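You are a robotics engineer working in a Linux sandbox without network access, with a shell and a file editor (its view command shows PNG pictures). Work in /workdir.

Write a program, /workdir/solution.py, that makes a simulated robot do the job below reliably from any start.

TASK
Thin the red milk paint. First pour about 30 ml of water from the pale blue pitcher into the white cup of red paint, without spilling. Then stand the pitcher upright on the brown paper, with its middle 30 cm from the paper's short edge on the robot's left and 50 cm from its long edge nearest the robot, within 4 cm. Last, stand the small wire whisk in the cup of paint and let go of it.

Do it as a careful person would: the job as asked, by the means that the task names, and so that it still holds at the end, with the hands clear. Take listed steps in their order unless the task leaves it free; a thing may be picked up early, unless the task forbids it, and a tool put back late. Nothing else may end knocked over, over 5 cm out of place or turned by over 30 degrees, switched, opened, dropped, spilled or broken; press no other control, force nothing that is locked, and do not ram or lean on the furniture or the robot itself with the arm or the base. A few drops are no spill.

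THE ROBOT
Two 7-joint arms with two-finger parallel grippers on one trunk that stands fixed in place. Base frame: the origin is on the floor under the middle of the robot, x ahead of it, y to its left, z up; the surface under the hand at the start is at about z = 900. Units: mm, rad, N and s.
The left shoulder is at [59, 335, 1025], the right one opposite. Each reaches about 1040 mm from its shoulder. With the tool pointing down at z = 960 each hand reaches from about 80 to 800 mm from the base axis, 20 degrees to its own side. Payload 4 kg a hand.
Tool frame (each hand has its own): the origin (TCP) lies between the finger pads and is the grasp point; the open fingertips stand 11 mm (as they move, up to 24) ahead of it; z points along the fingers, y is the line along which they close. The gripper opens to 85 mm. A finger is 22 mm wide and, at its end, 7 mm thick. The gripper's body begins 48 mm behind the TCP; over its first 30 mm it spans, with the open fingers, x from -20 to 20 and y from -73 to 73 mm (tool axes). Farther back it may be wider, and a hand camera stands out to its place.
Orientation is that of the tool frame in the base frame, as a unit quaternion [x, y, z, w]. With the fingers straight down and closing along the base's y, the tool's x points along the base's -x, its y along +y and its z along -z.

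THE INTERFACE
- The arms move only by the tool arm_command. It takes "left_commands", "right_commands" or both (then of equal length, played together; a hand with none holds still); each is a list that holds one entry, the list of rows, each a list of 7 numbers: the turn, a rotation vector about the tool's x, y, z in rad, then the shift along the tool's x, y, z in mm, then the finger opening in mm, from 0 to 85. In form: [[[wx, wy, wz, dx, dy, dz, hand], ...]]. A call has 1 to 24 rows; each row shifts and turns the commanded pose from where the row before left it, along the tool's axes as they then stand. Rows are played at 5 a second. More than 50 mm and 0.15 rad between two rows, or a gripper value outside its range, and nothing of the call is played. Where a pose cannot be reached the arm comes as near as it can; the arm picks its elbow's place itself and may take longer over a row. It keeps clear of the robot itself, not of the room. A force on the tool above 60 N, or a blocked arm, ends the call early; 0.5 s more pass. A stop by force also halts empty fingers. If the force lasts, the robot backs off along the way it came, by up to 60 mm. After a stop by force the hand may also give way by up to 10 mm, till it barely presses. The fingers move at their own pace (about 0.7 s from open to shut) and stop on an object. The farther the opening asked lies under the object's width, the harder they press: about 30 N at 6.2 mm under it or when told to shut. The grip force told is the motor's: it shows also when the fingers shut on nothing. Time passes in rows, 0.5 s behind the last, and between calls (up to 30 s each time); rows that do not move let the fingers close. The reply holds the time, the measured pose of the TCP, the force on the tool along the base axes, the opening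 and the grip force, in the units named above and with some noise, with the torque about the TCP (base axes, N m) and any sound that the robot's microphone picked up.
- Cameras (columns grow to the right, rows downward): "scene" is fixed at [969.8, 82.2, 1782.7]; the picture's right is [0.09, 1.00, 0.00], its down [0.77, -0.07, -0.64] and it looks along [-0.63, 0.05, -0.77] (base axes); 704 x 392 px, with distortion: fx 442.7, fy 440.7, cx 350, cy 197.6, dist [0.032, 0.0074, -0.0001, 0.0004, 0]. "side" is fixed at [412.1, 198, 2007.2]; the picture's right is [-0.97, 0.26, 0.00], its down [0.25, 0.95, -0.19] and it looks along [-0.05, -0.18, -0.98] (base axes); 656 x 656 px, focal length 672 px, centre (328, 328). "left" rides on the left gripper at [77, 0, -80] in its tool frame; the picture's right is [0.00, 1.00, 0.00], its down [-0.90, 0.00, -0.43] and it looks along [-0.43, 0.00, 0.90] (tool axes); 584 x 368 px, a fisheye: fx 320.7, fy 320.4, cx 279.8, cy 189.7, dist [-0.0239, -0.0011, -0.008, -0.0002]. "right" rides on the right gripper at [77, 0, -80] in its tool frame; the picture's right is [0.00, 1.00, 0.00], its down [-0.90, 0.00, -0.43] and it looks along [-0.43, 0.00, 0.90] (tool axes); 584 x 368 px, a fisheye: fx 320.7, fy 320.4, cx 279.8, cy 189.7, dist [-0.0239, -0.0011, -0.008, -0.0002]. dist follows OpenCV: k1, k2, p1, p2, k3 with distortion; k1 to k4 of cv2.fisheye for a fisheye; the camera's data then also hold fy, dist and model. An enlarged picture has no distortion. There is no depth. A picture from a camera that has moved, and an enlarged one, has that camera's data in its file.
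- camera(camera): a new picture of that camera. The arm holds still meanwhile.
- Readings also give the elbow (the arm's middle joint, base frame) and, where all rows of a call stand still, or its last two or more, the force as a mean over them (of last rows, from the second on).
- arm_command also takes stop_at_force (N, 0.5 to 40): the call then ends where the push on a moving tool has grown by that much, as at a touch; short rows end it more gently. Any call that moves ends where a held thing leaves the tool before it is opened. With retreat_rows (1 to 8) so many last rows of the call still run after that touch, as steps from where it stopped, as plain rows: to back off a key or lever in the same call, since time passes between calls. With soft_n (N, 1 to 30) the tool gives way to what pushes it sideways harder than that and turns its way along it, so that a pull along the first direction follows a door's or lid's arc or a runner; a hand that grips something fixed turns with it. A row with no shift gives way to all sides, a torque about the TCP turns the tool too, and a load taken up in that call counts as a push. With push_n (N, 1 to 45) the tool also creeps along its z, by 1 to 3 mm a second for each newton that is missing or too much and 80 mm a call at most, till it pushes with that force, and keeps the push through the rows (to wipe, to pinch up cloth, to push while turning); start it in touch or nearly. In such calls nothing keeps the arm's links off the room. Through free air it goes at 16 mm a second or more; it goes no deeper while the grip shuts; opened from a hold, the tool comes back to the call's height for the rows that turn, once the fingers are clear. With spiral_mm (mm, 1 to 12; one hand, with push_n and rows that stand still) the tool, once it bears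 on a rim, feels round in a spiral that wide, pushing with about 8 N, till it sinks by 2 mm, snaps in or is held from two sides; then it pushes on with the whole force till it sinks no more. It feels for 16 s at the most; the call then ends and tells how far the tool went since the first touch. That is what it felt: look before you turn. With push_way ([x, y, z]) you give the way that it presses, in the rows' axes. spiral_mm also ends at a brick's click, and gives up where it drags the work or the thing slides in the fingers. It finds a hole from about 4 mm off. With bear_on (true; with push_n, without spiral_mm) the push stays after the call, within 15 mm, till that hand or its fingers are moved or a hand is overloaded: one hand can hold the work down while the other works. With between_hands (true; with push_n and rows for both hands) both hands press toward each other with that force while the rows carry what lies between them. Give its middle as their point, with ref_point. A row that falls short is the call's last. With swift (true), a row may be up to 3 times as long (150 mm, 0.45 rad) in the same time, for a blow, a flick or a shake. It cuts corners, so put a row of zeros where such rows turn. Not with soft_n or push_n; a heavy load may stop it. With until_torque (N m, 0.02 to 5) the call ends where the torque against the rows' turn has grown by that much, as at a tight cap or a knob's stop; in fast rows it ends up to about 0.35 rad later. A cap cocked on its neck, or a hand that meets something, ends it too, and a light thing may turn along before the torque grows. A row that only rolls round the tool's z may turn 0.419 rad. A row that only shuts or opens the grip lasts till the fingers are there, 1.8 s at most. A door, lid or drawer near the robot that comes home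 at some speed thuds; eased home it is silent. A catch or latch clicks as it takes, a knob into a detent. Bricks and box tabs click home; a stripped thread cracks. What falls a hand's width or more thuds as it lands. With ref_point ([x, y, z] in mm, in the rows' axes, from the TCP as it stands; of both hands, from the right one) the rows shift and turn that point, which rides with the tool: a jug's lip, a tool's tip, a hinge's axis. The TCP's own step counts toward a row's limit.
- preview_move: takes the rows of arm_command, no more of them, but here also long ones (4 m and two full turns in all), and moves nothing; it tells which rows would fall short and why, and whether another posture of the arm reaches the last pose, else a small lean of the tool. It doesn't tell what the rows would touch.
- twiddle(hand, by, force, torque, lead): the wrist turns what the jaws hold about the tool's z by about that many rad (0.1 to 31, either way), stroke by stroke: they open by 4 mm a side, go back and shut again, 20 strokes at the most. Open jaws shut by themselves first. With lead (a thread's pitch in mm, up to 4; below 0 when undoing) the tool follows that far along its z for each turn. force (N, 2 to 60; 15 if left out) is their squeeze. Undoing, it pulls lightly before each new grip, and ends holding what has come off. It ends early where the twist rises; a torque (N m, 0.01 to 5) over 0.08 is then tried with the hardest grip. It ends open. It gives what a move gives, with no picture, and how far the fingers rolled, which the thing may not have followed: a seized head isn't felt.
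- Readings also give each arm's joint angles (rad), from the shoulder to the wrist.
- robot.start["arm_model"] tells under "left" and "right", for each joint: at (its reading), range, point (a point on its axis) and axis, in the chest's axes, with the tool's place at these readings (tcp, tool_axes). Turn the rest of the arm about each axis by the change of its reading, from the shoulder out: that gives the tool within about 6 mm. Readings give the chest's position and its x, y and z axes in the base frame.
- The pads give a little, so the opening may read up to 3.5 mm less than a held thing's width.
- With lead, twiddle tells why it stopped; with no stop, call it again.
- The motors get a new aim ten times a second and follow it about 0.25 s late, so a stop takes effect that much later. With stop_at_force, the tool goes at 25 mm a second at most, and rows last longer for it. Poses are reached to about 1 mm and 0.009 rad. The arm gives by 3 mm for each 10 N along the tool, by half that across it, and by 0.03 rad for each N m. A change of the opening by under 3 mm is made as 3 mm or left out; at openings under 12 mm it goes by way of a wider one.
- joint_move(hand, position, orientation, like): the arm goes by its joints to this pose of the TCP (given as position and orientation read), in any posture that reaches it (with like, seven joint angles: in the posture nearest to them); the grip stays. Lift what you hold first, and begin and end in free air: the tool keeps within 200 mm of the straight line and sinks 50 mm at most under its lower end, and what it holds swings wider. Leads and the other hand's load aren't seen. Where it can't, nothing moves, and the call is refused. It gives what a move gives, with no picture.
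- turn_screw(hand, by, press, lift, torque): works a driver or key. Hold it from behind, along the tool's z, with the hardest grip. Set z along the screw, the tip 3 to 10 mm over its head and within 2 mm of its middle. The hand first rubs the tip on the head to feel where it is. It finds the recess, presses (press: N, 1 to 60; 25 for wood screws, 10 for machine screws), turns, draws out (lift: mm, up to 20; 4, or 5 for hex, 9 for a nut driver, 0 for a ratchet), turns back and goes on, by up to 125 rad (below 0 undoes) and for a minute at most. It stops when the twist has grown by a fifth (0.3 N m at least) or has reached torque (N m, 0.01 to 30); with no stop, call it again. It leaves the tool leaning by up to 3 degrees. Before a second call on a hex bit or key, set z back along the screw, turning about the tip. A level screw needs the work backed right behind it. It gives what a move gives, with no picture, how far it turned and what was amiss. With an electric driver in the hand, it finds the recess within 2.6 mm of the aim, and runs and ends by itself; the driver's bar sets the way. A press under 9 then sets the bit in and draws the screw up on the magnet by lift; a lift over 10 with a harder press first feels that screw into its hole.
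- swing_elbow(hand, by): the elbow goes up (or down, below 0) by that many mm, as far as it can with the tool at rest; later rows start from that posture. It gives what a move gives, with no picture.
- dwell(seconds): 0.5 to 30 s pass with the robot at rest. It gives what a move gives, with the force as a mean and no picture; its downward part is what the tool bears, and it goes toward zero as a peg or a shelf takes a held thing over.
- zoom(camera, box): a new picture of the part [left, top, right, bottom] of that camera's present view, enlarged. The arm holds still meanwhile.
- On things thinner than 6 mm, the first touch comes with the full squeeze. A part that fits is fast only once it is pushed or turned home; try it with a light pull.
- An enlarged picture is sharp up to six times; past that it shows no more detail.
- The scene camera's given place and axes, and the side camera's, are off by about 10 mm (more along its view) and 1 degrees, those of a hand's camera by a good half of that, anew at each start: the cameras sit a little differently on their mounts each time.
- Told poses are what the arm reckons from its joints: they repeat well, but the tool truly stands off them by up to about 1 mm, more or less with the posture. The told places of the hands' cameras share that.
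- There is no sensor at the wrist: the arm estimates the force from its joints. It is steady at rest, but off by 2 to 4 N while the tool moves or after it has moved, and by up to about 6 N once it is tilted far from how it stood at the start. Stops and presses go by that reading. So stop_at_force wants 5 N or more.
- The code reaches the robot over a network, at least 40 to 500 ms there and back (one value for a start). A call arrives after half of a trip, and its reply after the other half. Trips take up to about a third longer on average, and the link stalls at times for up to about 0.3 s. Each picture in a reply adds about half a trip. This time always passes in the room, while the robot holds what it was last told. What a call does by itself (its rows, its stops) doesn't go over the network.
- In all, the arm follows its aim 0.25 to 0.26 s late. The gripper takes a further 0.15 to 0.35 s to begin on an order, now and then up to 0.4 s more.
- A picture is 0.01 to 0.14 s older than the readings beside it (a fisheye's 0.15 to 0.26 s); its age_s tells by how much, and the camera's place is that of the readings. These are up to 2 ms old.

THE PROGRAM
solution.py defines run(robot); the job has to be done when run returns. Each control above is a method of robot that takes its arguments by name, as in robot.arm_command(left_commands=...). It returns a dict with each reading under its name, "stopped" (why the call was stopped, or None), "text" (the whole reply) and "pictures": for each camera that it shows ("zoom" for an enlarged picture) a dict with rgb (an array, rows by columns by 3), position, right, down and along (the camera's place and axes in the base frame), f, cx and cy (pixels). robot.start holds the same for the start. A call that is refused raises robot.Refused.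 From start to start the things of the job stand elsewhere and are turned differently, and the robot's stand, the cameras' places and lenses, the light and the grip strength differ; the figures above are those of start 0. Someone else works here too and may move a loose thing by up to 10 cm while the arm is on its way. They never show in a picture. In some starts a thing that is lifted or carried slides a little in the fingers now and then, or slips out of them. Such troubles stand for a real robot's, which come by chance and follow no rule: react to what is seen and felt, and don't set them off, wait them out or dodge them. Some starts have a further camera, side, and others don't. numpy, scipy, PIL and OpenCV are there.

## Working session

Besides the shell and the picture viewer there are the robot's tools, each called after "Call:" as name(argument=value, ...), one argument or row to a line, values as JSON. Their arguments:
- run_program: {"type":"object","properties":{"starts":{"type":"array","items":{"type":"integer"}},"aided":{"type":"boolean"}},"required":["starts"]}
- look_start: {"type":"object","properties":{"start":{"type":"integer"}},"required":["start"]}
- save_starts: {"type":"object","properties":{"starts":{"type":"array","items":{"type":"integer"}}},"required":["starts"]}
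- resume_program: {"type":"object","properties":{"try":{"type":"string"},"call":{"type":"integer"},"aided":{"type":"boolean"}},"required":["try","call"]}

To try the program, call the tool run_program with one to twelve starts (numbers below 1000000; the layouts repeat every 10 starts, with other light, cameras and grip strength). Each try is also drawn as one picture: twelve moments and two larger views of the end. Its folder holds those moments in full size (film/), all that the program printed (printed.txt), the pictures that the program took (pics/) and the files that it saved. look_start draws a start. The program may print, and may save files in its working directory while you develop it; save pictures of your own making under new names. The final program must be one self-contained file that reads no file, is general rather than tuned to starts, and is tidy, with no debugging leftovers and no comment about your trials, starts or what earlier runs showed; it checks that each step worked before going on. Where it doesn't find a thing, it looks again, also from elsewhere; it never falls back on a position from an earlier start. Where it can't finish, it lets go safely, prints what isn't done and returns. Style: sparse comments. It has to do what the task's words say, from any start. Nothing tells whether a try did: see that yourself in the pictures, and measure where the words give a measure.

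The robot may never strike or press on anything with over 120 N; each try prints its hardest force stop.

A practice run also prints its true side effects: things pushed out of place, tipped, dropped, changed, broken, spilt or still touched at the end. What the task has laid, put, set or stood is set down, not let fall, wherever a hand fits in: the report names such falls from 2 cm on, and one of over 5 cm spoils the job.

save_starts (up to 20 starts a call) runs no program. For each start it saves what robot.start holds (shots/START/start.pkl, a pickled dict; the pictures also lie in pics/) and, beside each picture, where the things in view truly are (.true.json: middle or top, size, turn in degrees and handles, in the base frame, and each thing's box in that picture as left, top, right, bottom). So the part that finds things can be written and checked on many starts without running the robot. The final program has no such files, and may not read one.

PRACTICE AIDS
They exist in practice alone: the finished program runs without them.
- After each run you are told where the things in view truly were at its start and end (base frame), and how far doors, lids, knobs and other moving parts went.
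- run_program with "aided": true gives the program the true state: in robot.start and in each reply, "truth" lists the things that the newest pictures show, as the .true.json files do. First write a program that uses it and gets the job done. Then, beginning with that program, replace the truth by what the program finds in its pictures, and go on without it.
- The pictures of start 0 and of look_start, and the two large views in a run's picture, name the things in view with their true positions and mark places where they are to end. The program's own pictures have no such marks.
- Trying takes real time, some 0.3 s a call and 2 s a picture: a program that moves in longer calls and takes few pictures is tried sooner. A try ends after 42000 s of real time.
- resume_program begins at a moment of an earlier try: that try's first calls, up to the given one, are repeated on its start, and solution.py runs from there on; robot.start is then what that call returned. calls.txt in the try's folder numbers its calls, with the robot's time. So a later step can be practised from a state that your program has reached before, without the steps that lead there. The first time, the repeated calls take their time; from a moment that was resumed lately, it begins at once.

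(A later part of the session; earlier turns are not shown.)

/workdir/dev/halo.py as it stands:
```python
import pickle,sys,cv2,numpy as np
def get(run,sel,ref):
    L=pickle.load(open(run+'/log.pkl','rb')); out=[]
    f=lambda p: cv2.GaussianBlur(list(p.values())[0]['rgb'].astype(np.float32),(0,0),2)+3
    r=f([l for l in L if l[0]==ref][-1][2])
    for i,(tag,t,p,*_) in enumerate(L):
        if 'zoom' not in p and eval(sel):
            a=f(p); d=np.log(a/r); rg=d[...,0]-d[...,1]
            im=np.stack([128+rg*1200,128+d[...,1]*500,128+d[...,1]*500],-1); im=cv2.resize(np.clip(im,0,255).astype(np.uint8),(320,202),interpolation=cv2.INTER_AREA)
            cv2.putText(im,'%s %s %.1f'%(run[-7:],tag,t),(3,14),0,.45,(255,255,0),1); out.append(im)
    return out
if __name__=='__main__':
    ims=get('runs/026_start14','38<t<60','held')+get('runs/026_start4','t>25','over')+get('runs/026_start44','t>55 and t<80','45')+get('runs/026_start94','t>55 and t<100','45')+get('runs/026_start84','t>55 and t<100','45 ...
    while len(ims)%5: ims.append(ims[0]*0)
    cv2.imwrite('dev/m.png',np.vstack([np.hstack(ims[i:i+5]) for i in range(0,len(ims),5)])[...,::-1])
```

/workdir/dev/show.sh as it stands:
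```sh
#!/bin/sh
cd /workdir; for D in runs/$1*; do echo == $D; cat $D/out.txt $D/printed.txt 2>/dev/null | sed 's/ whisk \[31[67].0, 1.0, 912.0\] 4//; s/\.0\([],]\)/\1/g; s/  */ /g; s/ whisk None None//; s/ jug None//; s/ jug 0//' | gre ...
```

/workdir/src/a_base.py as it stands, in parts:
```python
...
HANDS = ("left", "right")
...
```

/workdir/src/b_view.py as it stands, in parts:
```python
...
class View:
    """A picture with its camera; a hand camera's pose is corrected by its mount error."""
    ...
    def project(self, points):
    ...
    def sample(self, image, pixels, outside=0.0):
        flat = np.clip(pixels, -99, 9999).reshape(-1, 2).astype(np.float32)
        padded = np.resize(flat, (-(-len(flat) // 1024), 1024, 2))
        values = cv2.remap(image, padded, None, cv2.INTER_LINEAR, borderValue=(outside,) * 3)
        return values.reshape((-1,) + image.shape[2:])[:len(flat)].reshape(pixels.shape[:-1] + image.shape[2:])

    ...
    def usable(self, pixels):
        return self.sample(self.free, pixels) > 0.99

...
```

Call:
run_program(
  starts=[4,14,24,34,44,74,84],
  aided=true,
)

```text
start 4: the program ran to its end; ended at 73 s after 63 calls; force stops 0; side effects: none; picture: runs/027_start4/film.png
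truly, at the start (base frame, mm): pale blue pitcher middle [568.0, 288.0, 978.0], turned 160.0 degrees; paint cup middle [498.0, -144.0, 938.0], turned 154.0 degrees; papered table top top [540.0, -300.0, 900.0], turned -90.0 degrees; mini whisk middle [316.0, 1.0, 912.0], turned -6.0 degrees; white mixing cup middle [280.0, 595.0, 938.0], turned -90.0 degrees; bottle cap middle [326.0, 323.0, 1030.0], turned -28.0 degrees; kitchen scale tare button middle [238.0, 729.0, 919.0], slid to -0.0 (shut 0.0, open 2.0); powder spoon middle [475.0, 700.0, 909.0], turned -87.0 degrees; kitchen scale middle [320.0, 790.0, 909.0], turned -86.0 degrees; bonding agent bottle middle [326.0, 323.0, 967.0], turned -28.0 degrees; two-inch paint brush middle [405.0, 57.0, 907.0], turned 4.0 degrees; yellow mixing cup middle [580.0, 600.0, 938.0], turned -90.0 degrees; kraft paper sheet middle [534.0, -316.0, 900.0], its own corners [[172.0, 411.0, 900.0], [165.0, -1039.0, 900.0], [887.0, -1044.0, 900.0], [888.0, 435.0, 900.0]], 100% lying open; half-painted board middle [504.0, -425.0, 910.0], turned -21.0 degrees; used measuring scoop middle [356.0, 231.0, 918.0], turned -90.0 degrees; mixer switch middle [424.0, 922.0, 933.0], slid to 0.0 (shut 0.0, open 12.0)
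truly, at the end (base frame, mm): pale blue pitcher middle [567.0, 286.0, 978.0], turned 160.0 degrees; paint cup middle [500.0, -146.0, 938.0], turned 154.0 degrees; papered table top top [540.0, -300.0, 900.0], turned -90.0 degrees; mini whisk middle [526.0, -153.0, 961.0], turned -177.0 degrees; kraft paper sheet middle [536.0, -318.0, 900.0], its own corners [[170.0, 406.0, 900.0], [171.0, -1044.0, 900.0], [893.0, -1045.0, 900.0], [886.0, 435.0, 900.0]], 100% lying open; two-inch paint brush middle [405.0, 54.0, 907.0], turned 5.0 degrees; half-painted board middle [507.0, -427.0, 910.0], turned -21.0 degrees; used measuring scoop middle [355.0, 227.0, 918.0], turned -90.0 degrees
truly, parts that move: kitchen scale tare button slides from 0 (shut) to 2 (open) mm: -0 at the start, -0 to -0 on the way, -0 at the end; mixer switch slides from 0 (shut) to 12 (open) mm: 0 at the start, 0 to 0 on the way, 0 at the end

start 14: the program ran to its end; ended at 168 s after 118 calls; force stops 0; side effects: spilled 9 ml, which were soaked up; picture: runs/027_start14/film.png
truly, at the start (base frame, mm): pale blue pitcher middle [568.0, 288.0, 978.0], turned 160.0 degrees; paint cup middle [498.0, -144.0, 938.0], turned 154.0 degrees; papered table top top [540.0, -300.0, 900.0], turned -90.0 degrees; mini whisk middle [316.0, 1.0, 912.0], turned -6.0 degrees; white mixing cup middle [280.0, 595.0, 938.0], turned -90.0 degrees; bottle cap middle [326.0, 323.0, 1030.0], turned -28.0 degrees; kitchen scale tare button middle [238.0, 729.0, 919.0], slid to -0.0 (shut 0.0, open 2.0); powder spoon middle [475.0, 700.0, 909.0], turned -87.0 degrees; kitchen scale middle [320.0, 790.0, 909.0], turned -86.0 degrees; bonding agent bottle middle [326.0, 323.0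, 967.0], turned -28.0 degrees; two-inch paint brush middle [405.0, 57.0, 907.0], turned 4.0 degrees; kraft paper sheet middle [534.0, -316.0, 900.0], its own corners [[172.0, 411.0, 900.0], [165.0, -1039.0, 900.0], [887.0, -1044.0, 900.0], [888.0, 435.0, 900.0]], 100% lying open; yellow mixing cup middle [580.0, 600.0, 938.0], turned -90.0 degrees; half-painted board middle [504.0, -424.0, 910.0], turned -21.0 degrees; used measuring scoop middle [356.0, 231.0, 918.0], turned -90.0 degrees; mixer switch middle [424.0, 922.0, 933.0], slid to 0.0 (shut 0.0, open 12.0)
truly, at the end (base frame, mm): pale blue pitcher middle [568.0, 288.0, 978.0], turned 160.0 degrees; paint cup middle [498.0, -144.0, 938.0], turned 154.0 degrees; papered table top top [540.0, -300.0, 900.0], turned -90.0 degrees; mini whisk middle [524.0, -149.0, 961.0], turned -180.0 degrees; kraft paper sheet middle [534.0, -316.0, 900.0], its own corners [[172.0, 410.0, 900.0], [166.0, -1040.0, 900.0], [888.0, -1044.0, 900.0], [888.0, 435.0, 900.0]], 100% lying open; two-inch paint brush middle [405.0, 57.0, 907.0], turned 4.0 degrees; half-painted board middle [504.0, -425.0, 910.0], turned -21.0 degrees; used measuring scoop middle [356.0, 231.0, 918.0], turned -90.0 degrees
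truly, parts that move: kitchen scale tare button slides from 0 (shut) to 2 (open) mm: -0 at the start, -0 to -0 on the way, -0 at the end; mixer switch slides from 0 (shut) to 12 (open) mm: 0 at the start, 0 to 0 on the way, 0 at the end

start 24: the program ran to its end; ended at 93 s after 123 calls; force stops 0; side effects: none; picture: runs/027_start24/film.png
truly, at the start (base frame, mm): pale blue pitcher middle [568.0, 288.0, 978.0], turned 160.0 degrees; paint cup middle [498.0, -144.0, 938.0], turned 154.0 degrees; papered table top top [540.0, -300.0, 900.0], turned -90.0 degrees; mini whisk middle [316.0, 1.0, 912.0], turned -6.0 degrees; white mixing cup middle [280.0, 595.0, 938.0], turned -90.0 degrees; bottle cap middle [326.0, 323.0, 1030.0], turned -28.0 degrees; kitchen scale tare button middle [238.0, 729.0, 919.0], slid to -0.0 (shut 0.0, open 2.0); powder spoon middle [475.0, 700.0, 909.0], turned -87.0 degrees; two-inch paint brush middle [405.0, 57.0, 907.0], turned 4.0 degrees; kitchen scale middle [320.0, 790.0, 909.0], turned -86.0 degrees; bonding agent bottle middle [326.0, 323.0, 967.0], turned -28.0 degrees; yellow mixing cup middle [580.0, 600.0, 938.0], turned -90.0 degrees; kraft paper sheet middle [534.0, -316.0, 900.0], its own corners [[172.0, 411.0, 900.0], [165.0, -1039.0, 900.0], [887.0, -1044.0, 900.0], [888.0, 435.0, 900.0]], 100% lying open; half-painted board middle [504.0, -425.0, 910.0], turned -21.0 degrees; used measuring scoop middle [356.0, 231.0, 918.0], turned -90.0 degrees; mixer switch middle [424.0, 922.0, 933.0], slid to 0.0 (shut 0.0, open 12.0)
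truly, at the end (base frame, mm): pale blue pitcher middle [568.0, 288.0, 978.0], turned 160.0 degrees; paint cup middle [503.0, -147.0, 938.0], turned 141.0 degrees; papered table top top [540.0, -300.0, 900.0], turned -90.0 degrees; mini whisk middle [316.0, 1.0, 912.0], turned -6.0 degrees; kraft paper sheet middle [534.0, -316.0, 900.0], its own corners [[172.0, 411.0, 900.0], [165.0, -1039.0, 900.0], [887.0, -1044.0, 900.0], [888.0, 435.0, 900.0]], 100% lying open; half-painted board middle [504.0, -425.0, 910.0], turned -21.0 degrees; white mixing cup middle [280.0, 595.0, 938.0], turned -90.0 degrees; bottle cap middle [326.0, 323.0, 1030.0], turned -28.0 degrees; kitchen scale tare button middle [238.0, 729.0, 919.0], slid to -0.0 (shut 0.0, open 2.0); two-inch paint brush middle [405.0, 57.0, 907.0], turned 4.0 degrees; powder spoon middle [475.0, 700.0, 909.0], turned -87.0 degrees; kitchen scale middle [320.0, 790.0, 909.0], turned -86.0 degrees; bonding agent bottle middle [326.0, 323.0, 967.0], turned -28.0 degrees; yellow mixing cup middle [580.0, 600.0, 938.0], turned -90.0 degrees; used measuring scoop middle [356.0, 231.0, 918.0], turned -90.0 degrees; mixer switch middle [424.0, 922.0, 933.0], slid to 0.0 (shut 0.0, open 12.0)
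truly, parts that move: kitchen scale tare button slides from 0 (shut) to 2 (open) mm: -0 at the start, -0 to -0 on the way, -0 at the end; mixer switch slides from 0 (shut) to 12 (open) mm: 0 at the start, 0 to 0 on the way, 0 at the end

start 34: the program ran to its end; ended at 86 s after 64 calls; force stops 0; side effects: none; picture: runs/027_start34/film.png
truly, at the start (base frame, mm): pale blue pitcher middle [568.0, 288.0, 978.0], turned 160.0 degrees; paint cup middle [498.0, -144.0, 938.0], turned 154.0 degrees; papered table top top [540.0, -300.0, 900.0], turned -90.0 degrees; mini whisk middle [316.0, 1.0, 912.0], turned -6.0 degrees; white mixing cup middle [280.0, 595.0, 938.0], turned -90.0 degrees; bottle cap middle [326.0, 323.0, 1030.0], turned -28.0 degrees; kitchen scale tare button middle [238.0, 729.0, 919.0], slid to -0.0 (shut 0.0, open 2.0); powder spoon middle [475.0, 700.0, 909.0], turned -87.0 degrees; kitchen scale middle [320.0, 790.0, 909.0], turned -86.0 degrees; bonding agent bottle middle [326.0, 323.0, 967.0], turned -28.0 degrees; two-inch paint brush middle [405.0, 57.0, 907.0], turned 4.0 degrees; kraft paper sheet middle [534.0, -316.0, 900.0], its own corners [[172.0, 411.0, 900.0], [165.0, -1039.0, 900.0], [887.0, -1044.0, 900.0], [888.0, 435.0, 900.0]], 100% lying open; yellow mixing cup middle [580.0, 600.0, 938.0], turned -90.0 degrees; half-painted board middle [504.0, -424.0, 910.0], turned -21.0 degrees; used measuring scoop middle [356.0, 231.0, 918.0], turned -90.0 degrees; mixer switch middle [424.0, 922.0, 933.0], slid to 0.0 (shut 0.0, open 12.0)
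truly, at the end (base frame, mm): pale blue pitcher middle [567.0, 287.0, 978.0], turned 160.0 degrees; paint cup middle [499.0, -147.0, 938.0], turned 154.0 degrees; papered table top top [540.0, -300.0, 900.0], turned -90.0 degrees; mini whisk middle [523.0, -150.0, 960.0], turned -180.0 degrees; kraft paper sheet middle [535.0, -318.0, 900.0], its own corners [[170.0, 407.0, 900.0], [169.0, -1042.0, 900.0], [891.0, -1044.0, 900.0], [886.0, 435.0, 900.0]], 100% lying open; two-inch paint brush middle [405.0, 55.0, 907.0], turned 4.0 degrees; half-painted board middle [506.0, -426.0, 910.0], turned -21.0 degrees; used measuring scoop middle [355.0, 228.0, 918.0], turned -90.0 degrees
truly, parts that move: kitchen scale tare button slides from 0 (shut) to 2 (open) mm: -0 at the start, -0 to -0 on the way, -0 at the end; mixer switch slides from 0 (shut) to 12 (open) mm: 0 at the start, 0 to 0 on the way, 0 at the end

start 44: the program ran to its end; ended at 79 s after 120 calls; force stops 0; side effects: none; picture: runs/027_start44/film.png
truly, at the start (base frame, mm): pale blue pitcher middle [568.0, 288.0, 978.0], turned 160.0 degrees; paint cup middle [498.0, -144.0, 938.0], turned 154.0 degrees; papered table top top [540.0, -300.0, 900.0], turned -90.0 degrees; mini whisk middle [316.0, 1.0, 912.0], turned -6.0 degrees; white mixing cup middle [280.0, 595.0, 938.0], turned -90.0 degrees; bottle cap middle [326.0, 323.0, 1030.0], turned -28.0 degrees; kitchen scale tare button middle [238.0, 729.0, 919.0], slid to -0.0 (shut 0.0, open 2.0); powder spoon middle [475.0, 700.0, 909.0], turned -87.0 degrees; kitchen scale middle [320.0, 790.0, 909.0], turned -86.0 degrees; bonding agent bottle middle [326.0, 323.0, 967.0], turned -28.0 degrees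; two-inch paint brush middle [405.0, 57.0, 907.0], turned 4.0 degrees; yellow mixing cup middle [580.0, 600.0, 938.0], turned -90.0 degrees; kraft paper sheet middle [534.0, -316.0, 900.0], its own corners [[172.0, 411.0, 900.0], [165.0, -1039.0, 900.0], [887.0, -1044.0, 900.0], [888.0, 435.0, 900.0]], 100% lying open; used measuring scoop middle [356.0, 231.0, 918.0], turned -90.0 degrees; mixer switch middle [424.0, 922.0, 933.0], slid to 0.0 (shut 0.0, open 12.0); powder tub middle [590.0, 810.0, 943.0], turned -55.0 degrees
truly, at the end (base frame, mm): pale blue pitcher middle [568.0, 288.0, 978.0], turned 160.0 degrees; paint cup middle [502.0, -139.0, 938.0], turned 162.0 degrees; papered table top top [540.0, -300.0, 900.0], turned -90.0 degrees; mini whisk middle [316.0, 1.0, 912.0], turned -6.0 degrees; kraft paper sheet middle [534.0, -316.0, 900.0], its own corners [[172.0, 411.0, 900.0], [165.0, -1039.0, 900.0], [887.0, -1044.0, 900.0], [888.0, 435.0, 900.0]], 100% lying open; half-painted board middle [504.0, -425.0, 910.0], turned -21.0 degrees; white mixing cup middle [280.0, 595.0, 938.0], turned -90.0 degrees; bottle cap middle [326.0, 323.0, 1030.0], turned -28.0 degrees; kitchen scale tare button middle [238.0, 729.0, 919.0], slid to -0.0 (shut 0.0, open 2.0); two-inch paint brush middle [406.0, 57.0, 907.0], turned 4.0 degrees; powder spoon middle [475.0, 700.0, 909.0], turned -87.0 degrees; kitchen scale middle [320.0, 790.0, 909.0], turned -86.0 degrees; bonding agent bottle middle [326.0, 323.0, 967.0], turned -28.0 degrees; yellow mixing cup middle [580.0, 600.0, 938.0], turned -90.0 degrees; used measuring scoop middle [356.0, 231.0, 918.0], turned -90.0 degrees; mixer switch middle [424.0, 922.0, 933.0], slid to 0.0 (shut 0.0, open 12.0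)
truly, parts that move: kitchen scale tare button slides from 0 (shut) to 2 (open) mm: -0 at the start, -0 to -0 on the way, -0 at the end; mixer switch slides from 0 (shut) to 12 (open) mm: 0 at the start, 0 to 0 on the way, 0 at the end

start 74: the program ran to its end; ended at 132 s after 139 calls; force stops 0; side effects: none; picture: runs/027_start74/film.png
truly, at the start (base frame, mm): pale blue pitcher middle [568.0, 288.0, 978.0], turned 160.0 degrees; paint cup middle [498.0, -144.0, 938.0], turned 154.0 degrees; papered table top top [540.0, -300.0, 900.0], turned -90.0 degrees; mini whisk middle [316.0, 1.0, 912.0], turned -6.0 degrees; white mixing cup middle [280.0, 595.0, 938.0], turned -90.0 degrees; bottle cap middle [326.0, 323.0, 1030.0], turned -28.0 degrees; kitchen scale tare button middle [238.0, 729.0, 919.0], slid to -0.0 (shut 0.0, open 2.0); two-inch paint brush middle [405.0, 57.0, 907.0], turned 4.0 degrees; powder spoon middle [475.0, 700.0, 909.0], turned -87.0 degrees; kitchen scale middle [320.0, 790.0, 909.0], turned -86.0 degrees; bonding agent bottle middle [326.0, 323.0, 967.0], turned -28.0 degrees; yellow mixing cup middle [580.0, 600.0, 938.0], turned -90.0 degrees; kraft paper sheet middle [534.0, -316.0, 900.0], its own corners [[172.0, 411.0, 900.0], [165.0, -1039.0, 900.0], [887.0, -1044.0, 900.0], [888.0, 435.0, 900.0]], 100% lying open; used measuring scoop middle [356.0, 231.0, 918.0], turned -90.0 degrees; mixer switch middle [424.0, 922.0, 933.0], slid to 0.0 (shut 0.0, open 12.0); half-painted board middle [504.0, -424.0, 910.0], turned -21.0 degrees
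truly, at the end (base frame, mm): pale blue pitcher middle [568.0, 288.0, 978.0], turned 160.0 degrees; paint cup middle [523.0, -139.0, 938.0], turned 135.0 degrees; papered table top top [540.0, -300.0, 900.0], turned -90.0 degrees; mini whisk middle [317.0, 1.0, 912.0], turned -6.0 degrees; kraft paper sheet middle [534.0, -316.0, 900.0], its own corners [[172.0, 411.0, 900.0], [165.0, -1039.0, 900.0], [887.0, -1044.0, 900.0], [888.0, 435.0, 900.0]], 100% lying open; half-painted board middle [504.0, -424.0, 910.0], turned -21.0 degrees; white mixing cup middle [280.0, 595.0, 938.0], turned -90.0 degrees; bottle cap middle [326.0, 322.0, 1030.0], turned -28.0 degrees; kitchen scale tare button middle [238.0, 729.0, 919.0], slid to -0.0 (shut 0.0, open 2.0); two-inch paint brush middle [405.0, 57.0, 907.0], turned 4.0 degrees; powder spoon middle [475.0, 700.0, 909.0], turned -87.0 degrees; kitchen scale middle [320.0, 790.0, 909.0], turned -86.0 degrees; bonding agent bottle middle [326.0, 322.0, 967.0], turned -28.0 degrees; yellow mixing cup middle [580.0, 600.0, 938.0], turned -90.0 degrees; used measuring scoop middle [356.0, 231.0, 918.0], turned -90.0 degrees; mixer switch middle [424.0, 922.0, 933.0], slid to 0.0 (shut 0.0, open 12.0)
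truly, parts that move: kitchen scale tare button slides from 0 (shut) to 2 (open) mm: -0 at the start, -0 to -0 on the way, -0 at the end; mixer switch slides from 0 (shut) to 12 (open) mm: 0 at the start, 0 to 0 on the way, 0 at the end

start 84: the program ran to its end; ended at 93 s after 66 calls; force stops 0; side effects: none; picture: runs/027_start84/film.png
truly, at the start (base frame, mm): pale blue pitcher middle [568.0, 288.0, 978.0], turned 160.0 degrees; paint cup middle [498.0, -144.0, 938.0], turned 154.0 degrees; papered table top top [540.0, -300.0, 900.0], turned -90.0 degrees; mini whisk middle [316.0, 1.0, 912.0], turned -6.0 degrees; white mixing cup middle [280.0, 595.0, 938.0], turned -90.0 degrees; bottle cap middle [326.0, 323.0, 1030.0], turned -28.0 degrees; kitchen scale tare button middle [238.0, 729.0, 919.0], slid to -0.0 (shut 0.0, open 2.0); powder spoon middle [475.0, 700.0, 909.0], turned -87.0 degrees; kitchen scale middle [320.0, 790.0, 909.0], turned -86.0 degrees; bonding agent bottle middle [326.0, 323.0, 967.0], turned -28.0 degrees; two-inch paint brush middle [405.0, 57.0, 907.0], turned 4.0 degrees; yellow mixing cup middle [580.0, 600.0, 938.0], turned -90.0 degrees; kraft paper sheet middle [534.0, -316.0, 900.0], its own corners [[172.0, 411.0, 900.0], [165.0, -1039.0, 900.0], [887.0, -1044.0, 900.0], [888.0, 435.0, 900.0]], 100% lying open; half-painted board middle [504.0, -425.0, 910.0], turned -21.0 degrees; used measuring scoop middle [356.0, 231.0, 918.0], turned -90.0 degrees; mixer switch middle [424.0, 922.0, 933.0], slid to 0.0 (shut 0.0, open 12.0)
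truly, at the end (base frame, mm): pale blue pitcher middle [568.0, 287.0, 978.0], turned 160.0 degrees; paint cup middle [499.0, -144.0, 938.0], turned 154.0 degrees; papered table top top [540.0, -300.0, 900.0], turned -90.0 degrees; mini whisk middle [524.0, -149.0, 961.0], turned -179.0 degrees; kraft paper sheet middle [534.0, -317.0, 900.0], its own corners [[171.0, 409.0, 900.0], [167.0, -1041.0, 900.0], [889.0, -1044.0, 900.0], [887.0, 435.0, 900.0]], 100% lying open; two-inch paint brush middle [405.0, 56.0, 907.0], turned 4.0 degrees; half-painted board middle [505.0, -425.0, 910.0], turned -21.0 degrees; used measuring scoop middle [356.0, 230.0, 918.0], turned -90.0 degrees
truly, parts that move: kitchen scale tare button slides from 0 (shut) to 2 (open) mm: -0 at the start, -0 to -0 on the way, -0 at the end; mixer switch slides from 0 (shut) to 12 (open) mm: 0 at the start, 0 to 0 on the way, 0 at the end
```

```bash
cd /workdir; for n in 4 14 34 84; do echo == $n; cat runs/027_start$n/out.txt | sed 's/\.0\([],]\)/\1/g; s/  */ /g; s/ jug None//; s/ jug 0//' | grep -v '^None$' | grep -v '^ [0-9]' | sed -n '2p;9,22p;$p' | cut -c1-130; done; grep -h "real min" runs/027*/out.txt; cat > dev/t8.py <<'E'
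import sys; sys.path.insert(0,'dev')
from halo import *
ims=[]
for n in (4,34,84): ims+=get('runs/027_start%d'%n,"tag in('near','down 30','down 15','down 3','in','waited')",'ref')
ims+=get('runs/027_start14',"tag in('in',)",'ref')+get('runs/027_start24',"tag in('again',)",'ref')+get('runs/027_start74',"tag in('again',)",'ref')
while len(ims)%6: ims.append(ims[0]*0)
cv2.imwrite('dev/m.png',cv2.resize(np.vstack([np.hstack(ims[i:i+6]) for i in range(0,len(ims),6)])[...,::-1],None,fx=.8,fy=.8,interpolation=cv2.INTER_AREA))
E
python dev/t8.py
```

```text
== 4
whisk az 0.0 50.0 0.9074048956149288
near 42.1 cup [500, -147, 938] 1 154.0 F [-0.5 -2. 17.7] 85.2 whisk [529, -149, 1019] 61
down 30 44.0 cup [501, -146, 938] 0 154.0 F [ 1.1 -1. 19.4] 85.2 whisk [528, -149, 995] 61
[-2.1 0.1 -1.9]
down 15 45.4 cup [501, -146, 938] 0 154.0 F [ 0.9 -0.5 19.4] 85.2 whisk [528, -149, 980] 61
[-1.9 0.2 -0.8]
down 3 46.8 cup [501, -146, 938] 0 154.0 F [ 1. -0.4 19.6] 85.2 whisk [527, -149, 968] 61
[-1.1 1.2 -0.4]
in 49.7 cup [501, -146, 938] 0 154.0 F [ 1. -0.5 19.6] 85.2 whisk [527, -149, 968] 61
released 51.3 cup [501, -146, 938] 0 154.0 F [ 1. -0.4 19.6] 85.2 whisk [526, -154, 961] 40
left away 53.1 cup [500, -146, 938] 0 154.0 F [ 1.3 -1.9 20.2] 85.2 whisk [526, -154, 961] 40
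waited 59.0 cup [500, -146, 938] 0 154.0 F [ 1.6 -1.2 19.9] 85.5 whisk [526, -154, 961] 40
eased 85.2 63.4:500,-146,938/0/154 64.5:500,-146,938/0/154 65.5:500,-146,938/0/154 66.5:500,-146,938/0/154
eased 66.5 cup [500, -146, 938] 0 154.0 F [-0.4 -0.7 -2.7] 85.2 whisk [526, -153, 961] 40
away 69.2 cup [500, -146, 938] 0 154.0 F [ 0.1 1.5 -2.5] 85.2 whisk [526, -153, 961] 40
real minutes 3.164128390947978
== 14
whisk az 0.0 50.0 0.9074049007750993
near 47.6 cup [498, -144, 938] 0 154.0 F [ 0.9 -1.6 24.7] 85.1 whisk [527, -145, 1020] 60
down 30 49.8 cup [498, -144, 938] 0 154.0 F [ 1.8 -1. 24.9] 85.1 whisk [526, -147, 995] 60
[ 1.6 2.5 -0.6]
down 15 51.6 cup [498, -144, 938] 0 154.0 F [ 1.8 -1.2 24.9] 85.1 whisk [526, -147, 980] 60
[ 1.7 2.9 -0.7]
down 3 53.4 cup [498, -144, 938] 0 154.0 F [ 1.8 -1. 24.9] 85.1 whisk [526, -147, 968] 60
[ 1.2 2. -0.3]
in 56.5 cup [498, -144, 938] 0 154.0 F [ 1.6 -1.1 24.9] 85.1 whisk [526, -146, 968] 60
up 64.1 cup [498, -144, 938] 0 154.0 F [ 1.5 -1. 24.8] 85.1 whisk [526, -146, 1019] 60
down 30 66.3 cup [498, -144, 938] 0 154.0 F [ 1.5 -1. 24.8] 85.1 whisk [526, -147, 995] 60
[ 1.2 2.1 -1.1]
down 15 68.1 cup [498, -144, 938] 0 154.0 F [ 1.5 -1.2 24.8] 85.1 whisk [526, -146, 981] 60
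[ 1.9 2.5 -0.5]
down 3 70.0 cup [498, -144, 938] 0 154.0 F [ 1.6 -1. 24.7] 85.1 whisk [526, -147, 968] 60
real minutes 12.025090356667837
== 34
whisk az 0.0 50.0 0.9074048995755557
near 44.2 cup [499, -146, 938] 1 154.0 F [ 2. -1. 20.] 85.0 whisk [527, -148, 1019] 61
down 30 47.8 cup [499, -146, 938] 0 154.0 F [ 2. -0.8 24.5] 85.0 whisk [527, -148, 996] 61
[-1.4 -0.3 1.8]
down 15 50.4 cup [499, -146, 938] 0 154.0 F [ 1.8 -0.6 24.7] 85.0 whisk [528, -148, 980] 61
[-0.5 -0.7 1.9]
down 3 53.0 cup [499, -146, 938] 0 154.0 F [ 1.7 -0.5 25.1] 85.0 whisk [527, -148, 968] 61
[-1. -2.1 -0.1]
in 56.0 cup [499, -146, 938] 0 154.0 F [ 1.7 -0.4 25. ] 85.0 whisk [527, -148, 968] 61
released 57.8 cup [499, -146, 938] 0 154.0 F [ 2.1 -0.3 24.9] 85.0 whisk [524, -153, 961] 39
left away 59.8 cup [499, -146, 938] 0 154.0 F [ 2. -0.2 24.9] 85.0 whisk [524, -153, 961] 39
waited 65.8 cup [499, -146, 938] 0 154.0 F [ 2.1 -0.4 25. ] 85.0 whisk [524, -153, 961] 39
eased 85.0 75.2:499,-147,938/0/154 76.4:499,-147,938/0/154 77.6:499,-147,938/0/154 78.8:499,-147,938/0/154
eased 78.8 cup [499, -147, 938] 0 154.0 F [0.4 0.3 0.6] 85.0 whisk [523, -150, 960] 38
away 81.7 cup [499, -147, 938] 0 154.0 F [1.5 1. 0.4] 85.0 whisk [523, -150, 960] 38
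real minutes 3.8547502319018045
== 84
whisk az 0.0 50.0 0.9074048952453971
near 53.9 cup [499, -144, 938] 0 154.0 F [ 0.4 -2.7 29.2] 85.5 whisk [527, -146, 1020] 57
down 30 56.3 cup [499, -144, 938] 0 154.0 F [ 0.4 -1.6 28.9] 85.5 whisk [528, -147, 995] 57
[0.5 1. 0.5]
down 15 58.3 cup [499, -144, 938] 0 154.0 F [ 0.4 -1.3 28.9] 85.5 whisk [527, -147, 980] 58
[ 0. 0.8 -0.6]
down 3 60.3 cup [499, -144, 938] 0 154.0 F [ 0.5 -1.2 28.9] 85.5 whisk [528, -146, 968] 57
[-0.6 -0.5 0.5]
in 63.7 cup [499, -144, 938] 0 154.0 F [ 0.6 -1.3 29. ] 85.5 whisk [528, -146, 968] 57
released 66.0 cup [499, -144, 938] 0 154.0 F [ 0.5 -1.2 29. ] 85.5 whisk [524, -150, 961] 44
left away 68.4 cup [499, -144, 938] 0 154.0 F [ 0.3 -1.5 28.9] 85.5 whisk [524, -150, 961] 43
waited 74.8 cup [499, -144, 938] 0 154.0 F [ 0.4 -1.7 28.9] 85.5 whisk [524, -150, 961] 43
eased 85.2 78.6:499,-144,938/0/154 80.2:499,-144,938/0/154 81.8:499,-144,938/0/154 83.4:499,-144,938/0/154
eased 83.4 cup [499, -144, 938] 0 154.0 F [-1.3 -1.6 -2.5] 85.2 whisk [524, -149, 961] 43
away 87.0 cup [499, -144, 938] 0 154.0 F [-0.8 -0.4 0.2] 85.2 whisk [524, -149, 961] 43
real minutes 3.8494680722554526
real minutes 12.025090356667837
real minutes 4.04598605632782
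real minutes 3.8547502319018045
real minutes 3.164128390947978
real minutes 4.692205146948496
real minutes 7.850444396336873
real minutes 3.8494680722554526
```

View /workdir/dev/m.png

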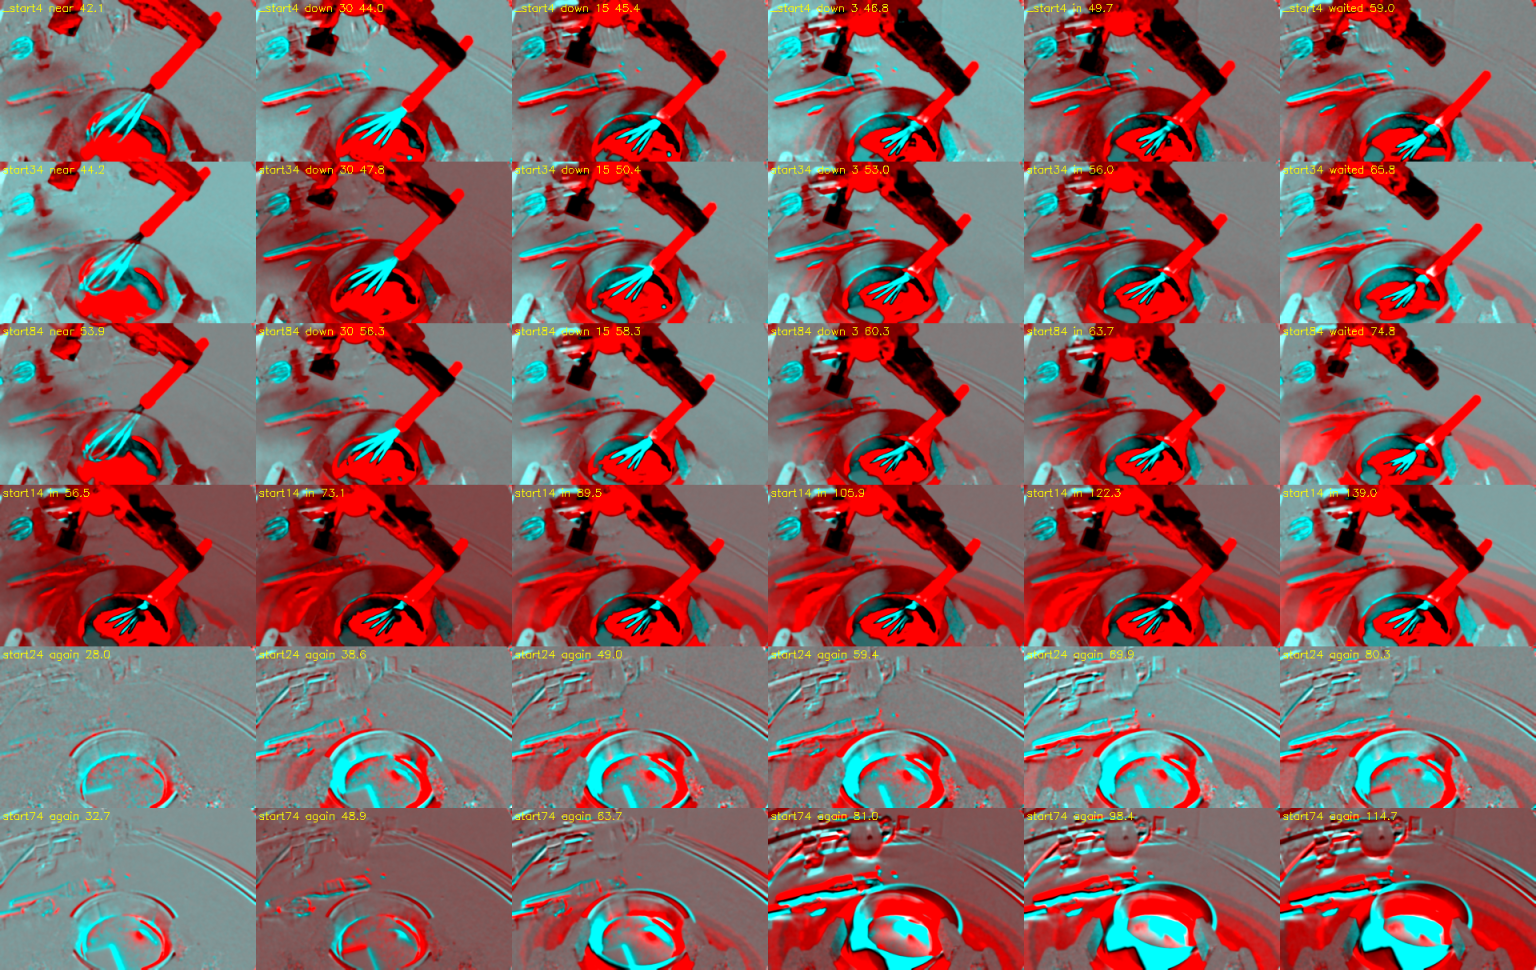

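```bash
cd /workdir; cat dev/e8.py dev/mock.py; cat > dev/t9.py <<'E'
import pickle,sys,cv2,numpy as np
V,T,S=pickle.load(open(f'runs/013_start{sys.argv[1]}/survey.pkl','rb'))
ims=[cv2.resize(np.ascontiguousarray(p['rgb']),(520,328),interpolation=cv2.INTER_AREA) for h,p,t,o in V]+[cv2.resize(np.ascontiguousarray(S['pictures'][k]['rgb']),(520,328),interpolation=cv2.INTER_AREA) for k in('scene','side') if k in S['pictures']]
while len(ims)%3: ims.append(ims[0]*0)
cv2.imwrite('dev/m.png',np.vstack([np.hstack(ims[i:i+3]) for i in range(0,len(ims),3)])[...,::-1])
E
python dev/t9.py 23
```

```text
import pickle
def go_look(body,hand,eye,target,rolls):
    arm=body.arms[hand]; q0=body.joints(hand)
    q,_=arm.postures(camera_poses(np.array(eye,float),np.array(target,float),rolls),q0,24)
    line=q0+np.multiply.outer(np.linspace(0,1,9)[1:],q-q0)
    balls=arm.balls(line.reshape(-1,7))
    gap=np.minimum(np.minimum(arm.own_gap(balls),gap_between(balls,BALL_RADII,body.balls(other(hand)),BALL_RADII)-20),(balls[:,5:,2]-BALL_RADII[5:]).min(1)-1090).reshape(8,-1).min(0)
    cost=norm(q-q0)-2*np.minimum(arm.slack(q),.4)
    for i in np.argsort(np.where(gap>0,cost,99))[:4]:
        if gap[i]>0 and body.jump(hand,q[i]): print(hand,eye,np.round(q[i],2),body.now['time']); return True
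        print('refused',gap[i])
    return False
def run(robot):
    b=Body(robot); V=[]
    def keep(h,pic): V.append((h,pic,b.tool(h),b.opening(h)))
    for h in HANDS: keep(h,robot.start['pictures'][h])
    for h,eye,tg,roll in (('right',(400,-400,1310),(400,-200,900),-110),('left',(420,450,1310),(480,270,900),110),('left',(400,230,1360),(520,230,900),180),('left',(400,70,1300),(480,260,900),-110),('left',(300,400,1350),(450,400,900),180),
                          ('right',(370,-200,1360),(400,-160,900),180),('right',(400,-40,1300),(380,-170,900),110)):
        if go_look(b,h,eye,tg,rad(roll+np.array([-15,0,15.]))): keep(h,b.call('camera',camera=h)['pictures'][h])
    T={t['name']:t for t in b.call('camera',camera='side' if 'side' in robot.start['pictures'] else 'scene')['truth']}
    T={**{t['name']:t for t in robot.start['truth']},**T}
    pickle.dump((V,T,{k:v for k,v in robot.start.items()}),open('survey.pkl','wb'))
import pickle,glob,json,numpy as np
class Mock:
    class Refused(Exception): pass
    def __init__(s,n):
        s.start=pickle.load(open(f'/workdir/shots/{n}/start.pkl','rb')); T={}
        for f in glob.glob(f'/workdir/shots/{n}/pics/*.true.json'):
            for t in json.load(open(f))['things']: T[t['name']]=t
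        s.start['truth']=list(T.values()); s.T=T
    def camera(s,camera): return {'truth':s.start['truth'],'pictures':s.start['pictures']}
    def joint_move(s,hand,position,orientation,like): return {'stopped':None,hand+'_position':position,hand+'_orientation':orientation,hand+'_joint angles':like}
```

View /workdir/dev/m.png

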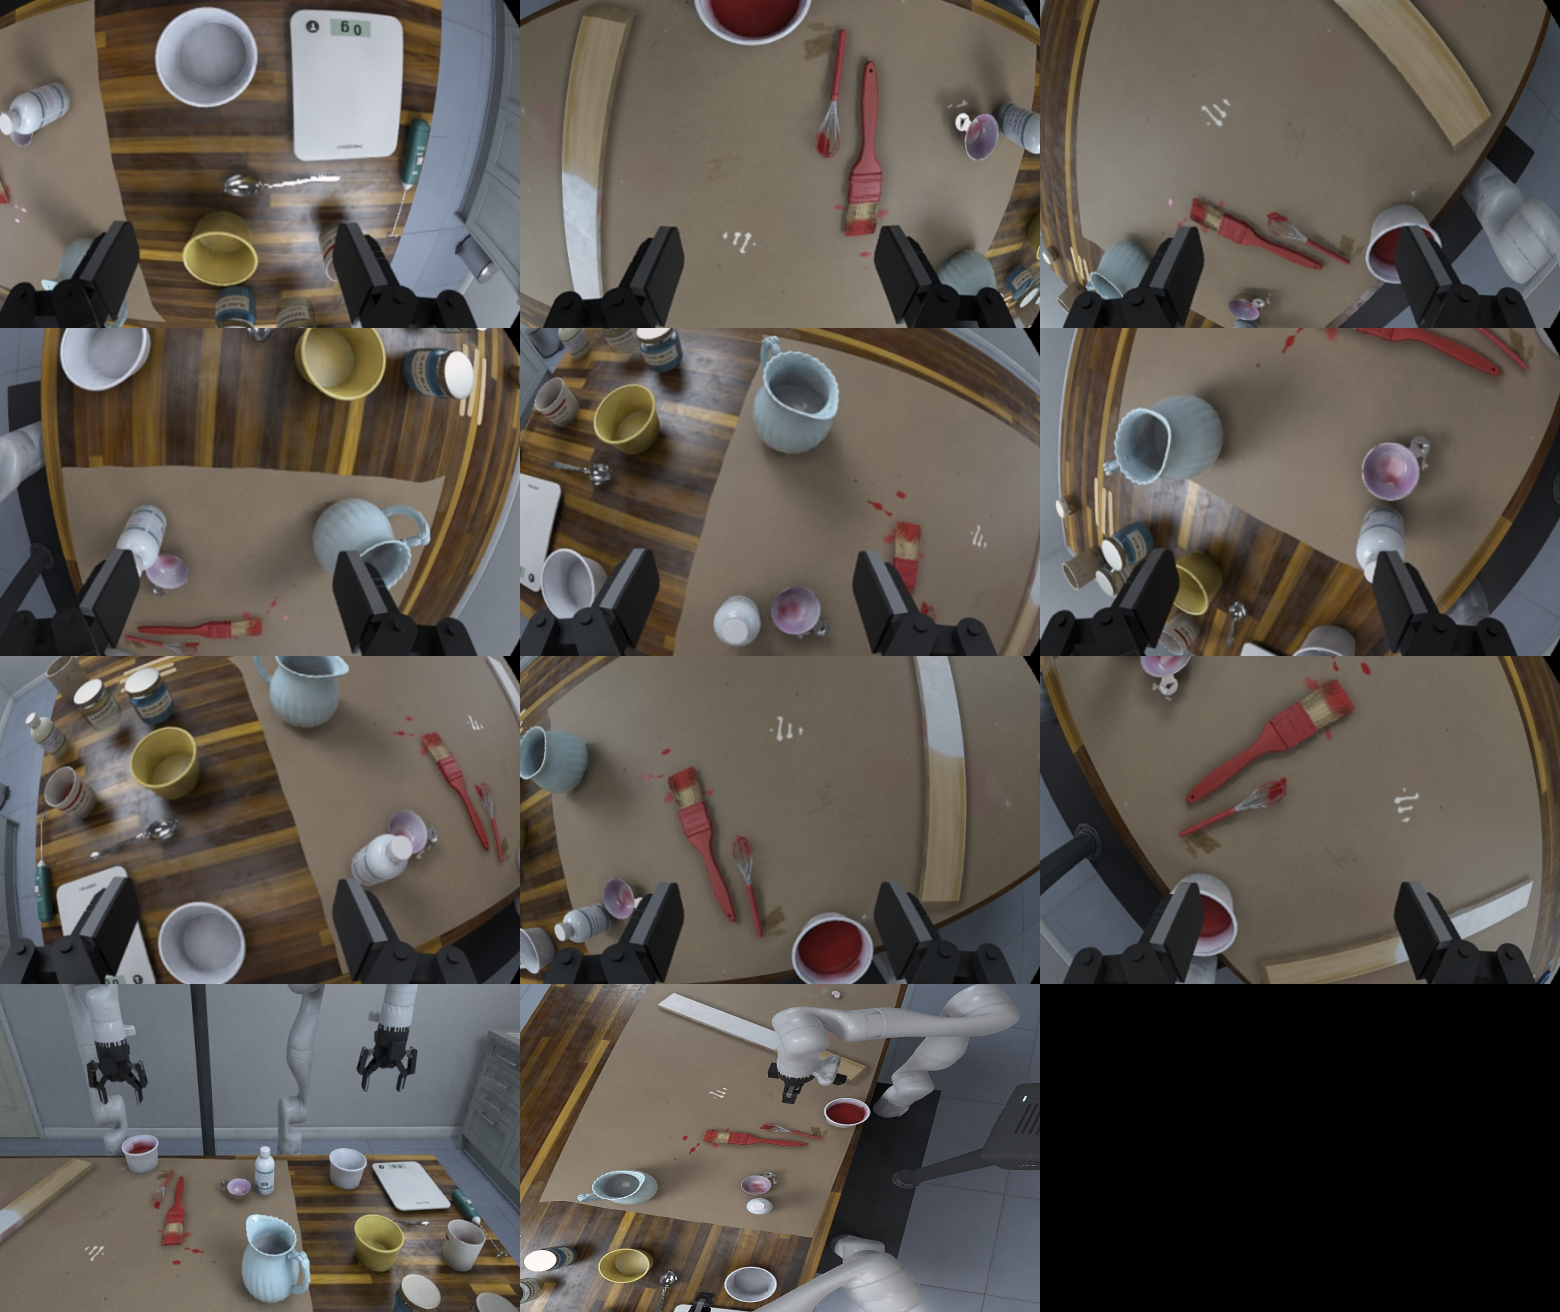

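```bash
cd /workdir; cat > dev/off.py <<'E'
import pickle,sys,time,glob
for f in sorted(glob.glob('/workdir/src/[a-d]_*.py')): exec(compile(open(f).read(),f,'exec'))
def load(n):
    V,T,S=pickle.load(open(f'/workdir/runs/013_start{n}/survey.pkl','rb'))
    err={h:np.zeros(6) for h in HANDS}
    return [View(p,h,err[h],t,o) for h,p,t,o in V],T,S,err
def mont(ims,cols,name='m.png',s=1):
    ims=[np.clip(i,0,255).astype(np.uint8) for i in ims]; ims=[np.dstack([i]*3) if i.ndim==2 else i for i in ims]
    H=max(i.shape[0] for i in ims); W=max(i.shape[1] for i in ims); ims=[np.pad(i,((0,H-i.shape[0]),(0,W-i.shape[1]),(0,0))) for i in ims]
    while len(ims)%cols: ims.append(ims[0]*0)
    im=np.vstack([np.hstack(ims[i:i+cols]) for i in range(0,len(ims),cols)])[...,::-1]
    cv2.imwrite('/workdir/dev/'+name,cv2.resize(im,None,fx=s,fy=s,interpolation=cv2.INTER_AREA))
E
cat > dev/t10.py <<'E'
exec(open('/workdir/dev/off.py').read())
ims=[]
for n in range(20,30):
    V,T,S,err=load(n)
    print(n,*['%s %s/%s'%(k.split()[-1],[int(x) for x in T[k]['centre'][:2]],int(T[k]['yaw'])) for k in('mini whisk','two-inch paint brush','half-painted board','bonding agent bottle','used measuring scoop') if k in T],[[int(x) for x in c[:2]] for c in T['kraft paper sheet']['corners']] if 'corners' in T['kraft paper sheet'] else T['kraft paper sheet'], np.round(S['left_position']),np.round(S['right_position']))
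    x,y=np.meshgrid(np.arange(100,980,3.),np.arange(700,-600,-3.),indexing='ij'); P=np.stack([x,y,0*x+900],-1)
    A=np.array([np.where(v.usable(v.project(P))[...,None],v.sample(v.rgb,v.project(P)),np.nan) for v in V])
    ims.append(np.nan_to_num(np.nanmedian(A,0))[::-1]*1.4)
mont(ims,4,s=.92)
E
python dev/t10.py 2>/dev/null
```

```text
20 whisk [316, -49]/-6 brush [405, 7]/4 board [504, -474]/-21 bottle [326, 273]/-28 scoop [356, 181]/-90 [[887, -1094], [888, 385], [172, 361], [165, -1089]] [ 361.  105. 1224.] [ 331. -179. 1186.]
21 whisk [316, 1]/-6 brush [405, 57]/4 board [504, -424]/-21 bottle [326, 323]/-28 scoop [356, 231]/-90 [[887, -1044], [888, 435], [172, 411], [165, -1039]] [ 305.  220. 1230.] [ 355. -124. 1186.]
22 whisk [316, -99]/-6 brush [405, -43]/4 bottle [326, 223]/-28 scoop [356, 131]/-90 [[887, -1144], [888, 335], [172, 311], [165, -1139]] [ 362.  101. 1186.] [ 340. -159. 1186.]
23 whisk [316, -99]/-6 brush [405, -43]/4 bottle [326, 223]/-28 scoop [356, 131]/-90 [[887, -1144], [888, 335], [172, 311], [165, -1139]] [ 341.  538. 1224.] [ 333. -176. 1185.]
24 whisk [316, 1]/-6 brush [405, 57]/4 board [504, -425]/-21 bottle [326, 323]/-28 scoop [356, 231]/-90 [[887, -1044], [888, 435], [172, 411], [165, -1039]] [ 302.  582. 1186.] [ 355. -126. 1186.]
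25 whisk [316, -49]/-6 brush [405, 7]/4 bottle [326, 273]/-28 scoop [356, 181]/-90 [[887, -1094], [888, 385], [172, 361], [165, -1089]] [ 337.  544. 1186.] [ 335. -171. 1186.]
26 whisk [316, -49]/-6 brush [405, 7]/4 bottle [326, 273]/-28 scoop [356, 181]/-90 [[887, -1094], [888, 385], [172, 361], [165, -1089]] [ 316.  569. 1187.] [ 347. -145. 1206.]
27 whisk [366, 1]/-6 brush [455, 57]/4 bottle [376, 323]/-28 scoop [406, 231]/-90 [[937, -1044], [938, 435], [222, 411], [215, -1039]] [ 304.  580. 1222.] [ 360. -109. 1186.]
28 whisk [316, 1]/-6 brush [405, 57]/4 board [504, -424]/-21 bottle [326, 323]/-28 scoop [356, 231]/-90 [[887, -1044], [888, 435], [172, 411], [165, -1039]] [ 306.  579. 1186.] [ 358. -114. 1186.]
```

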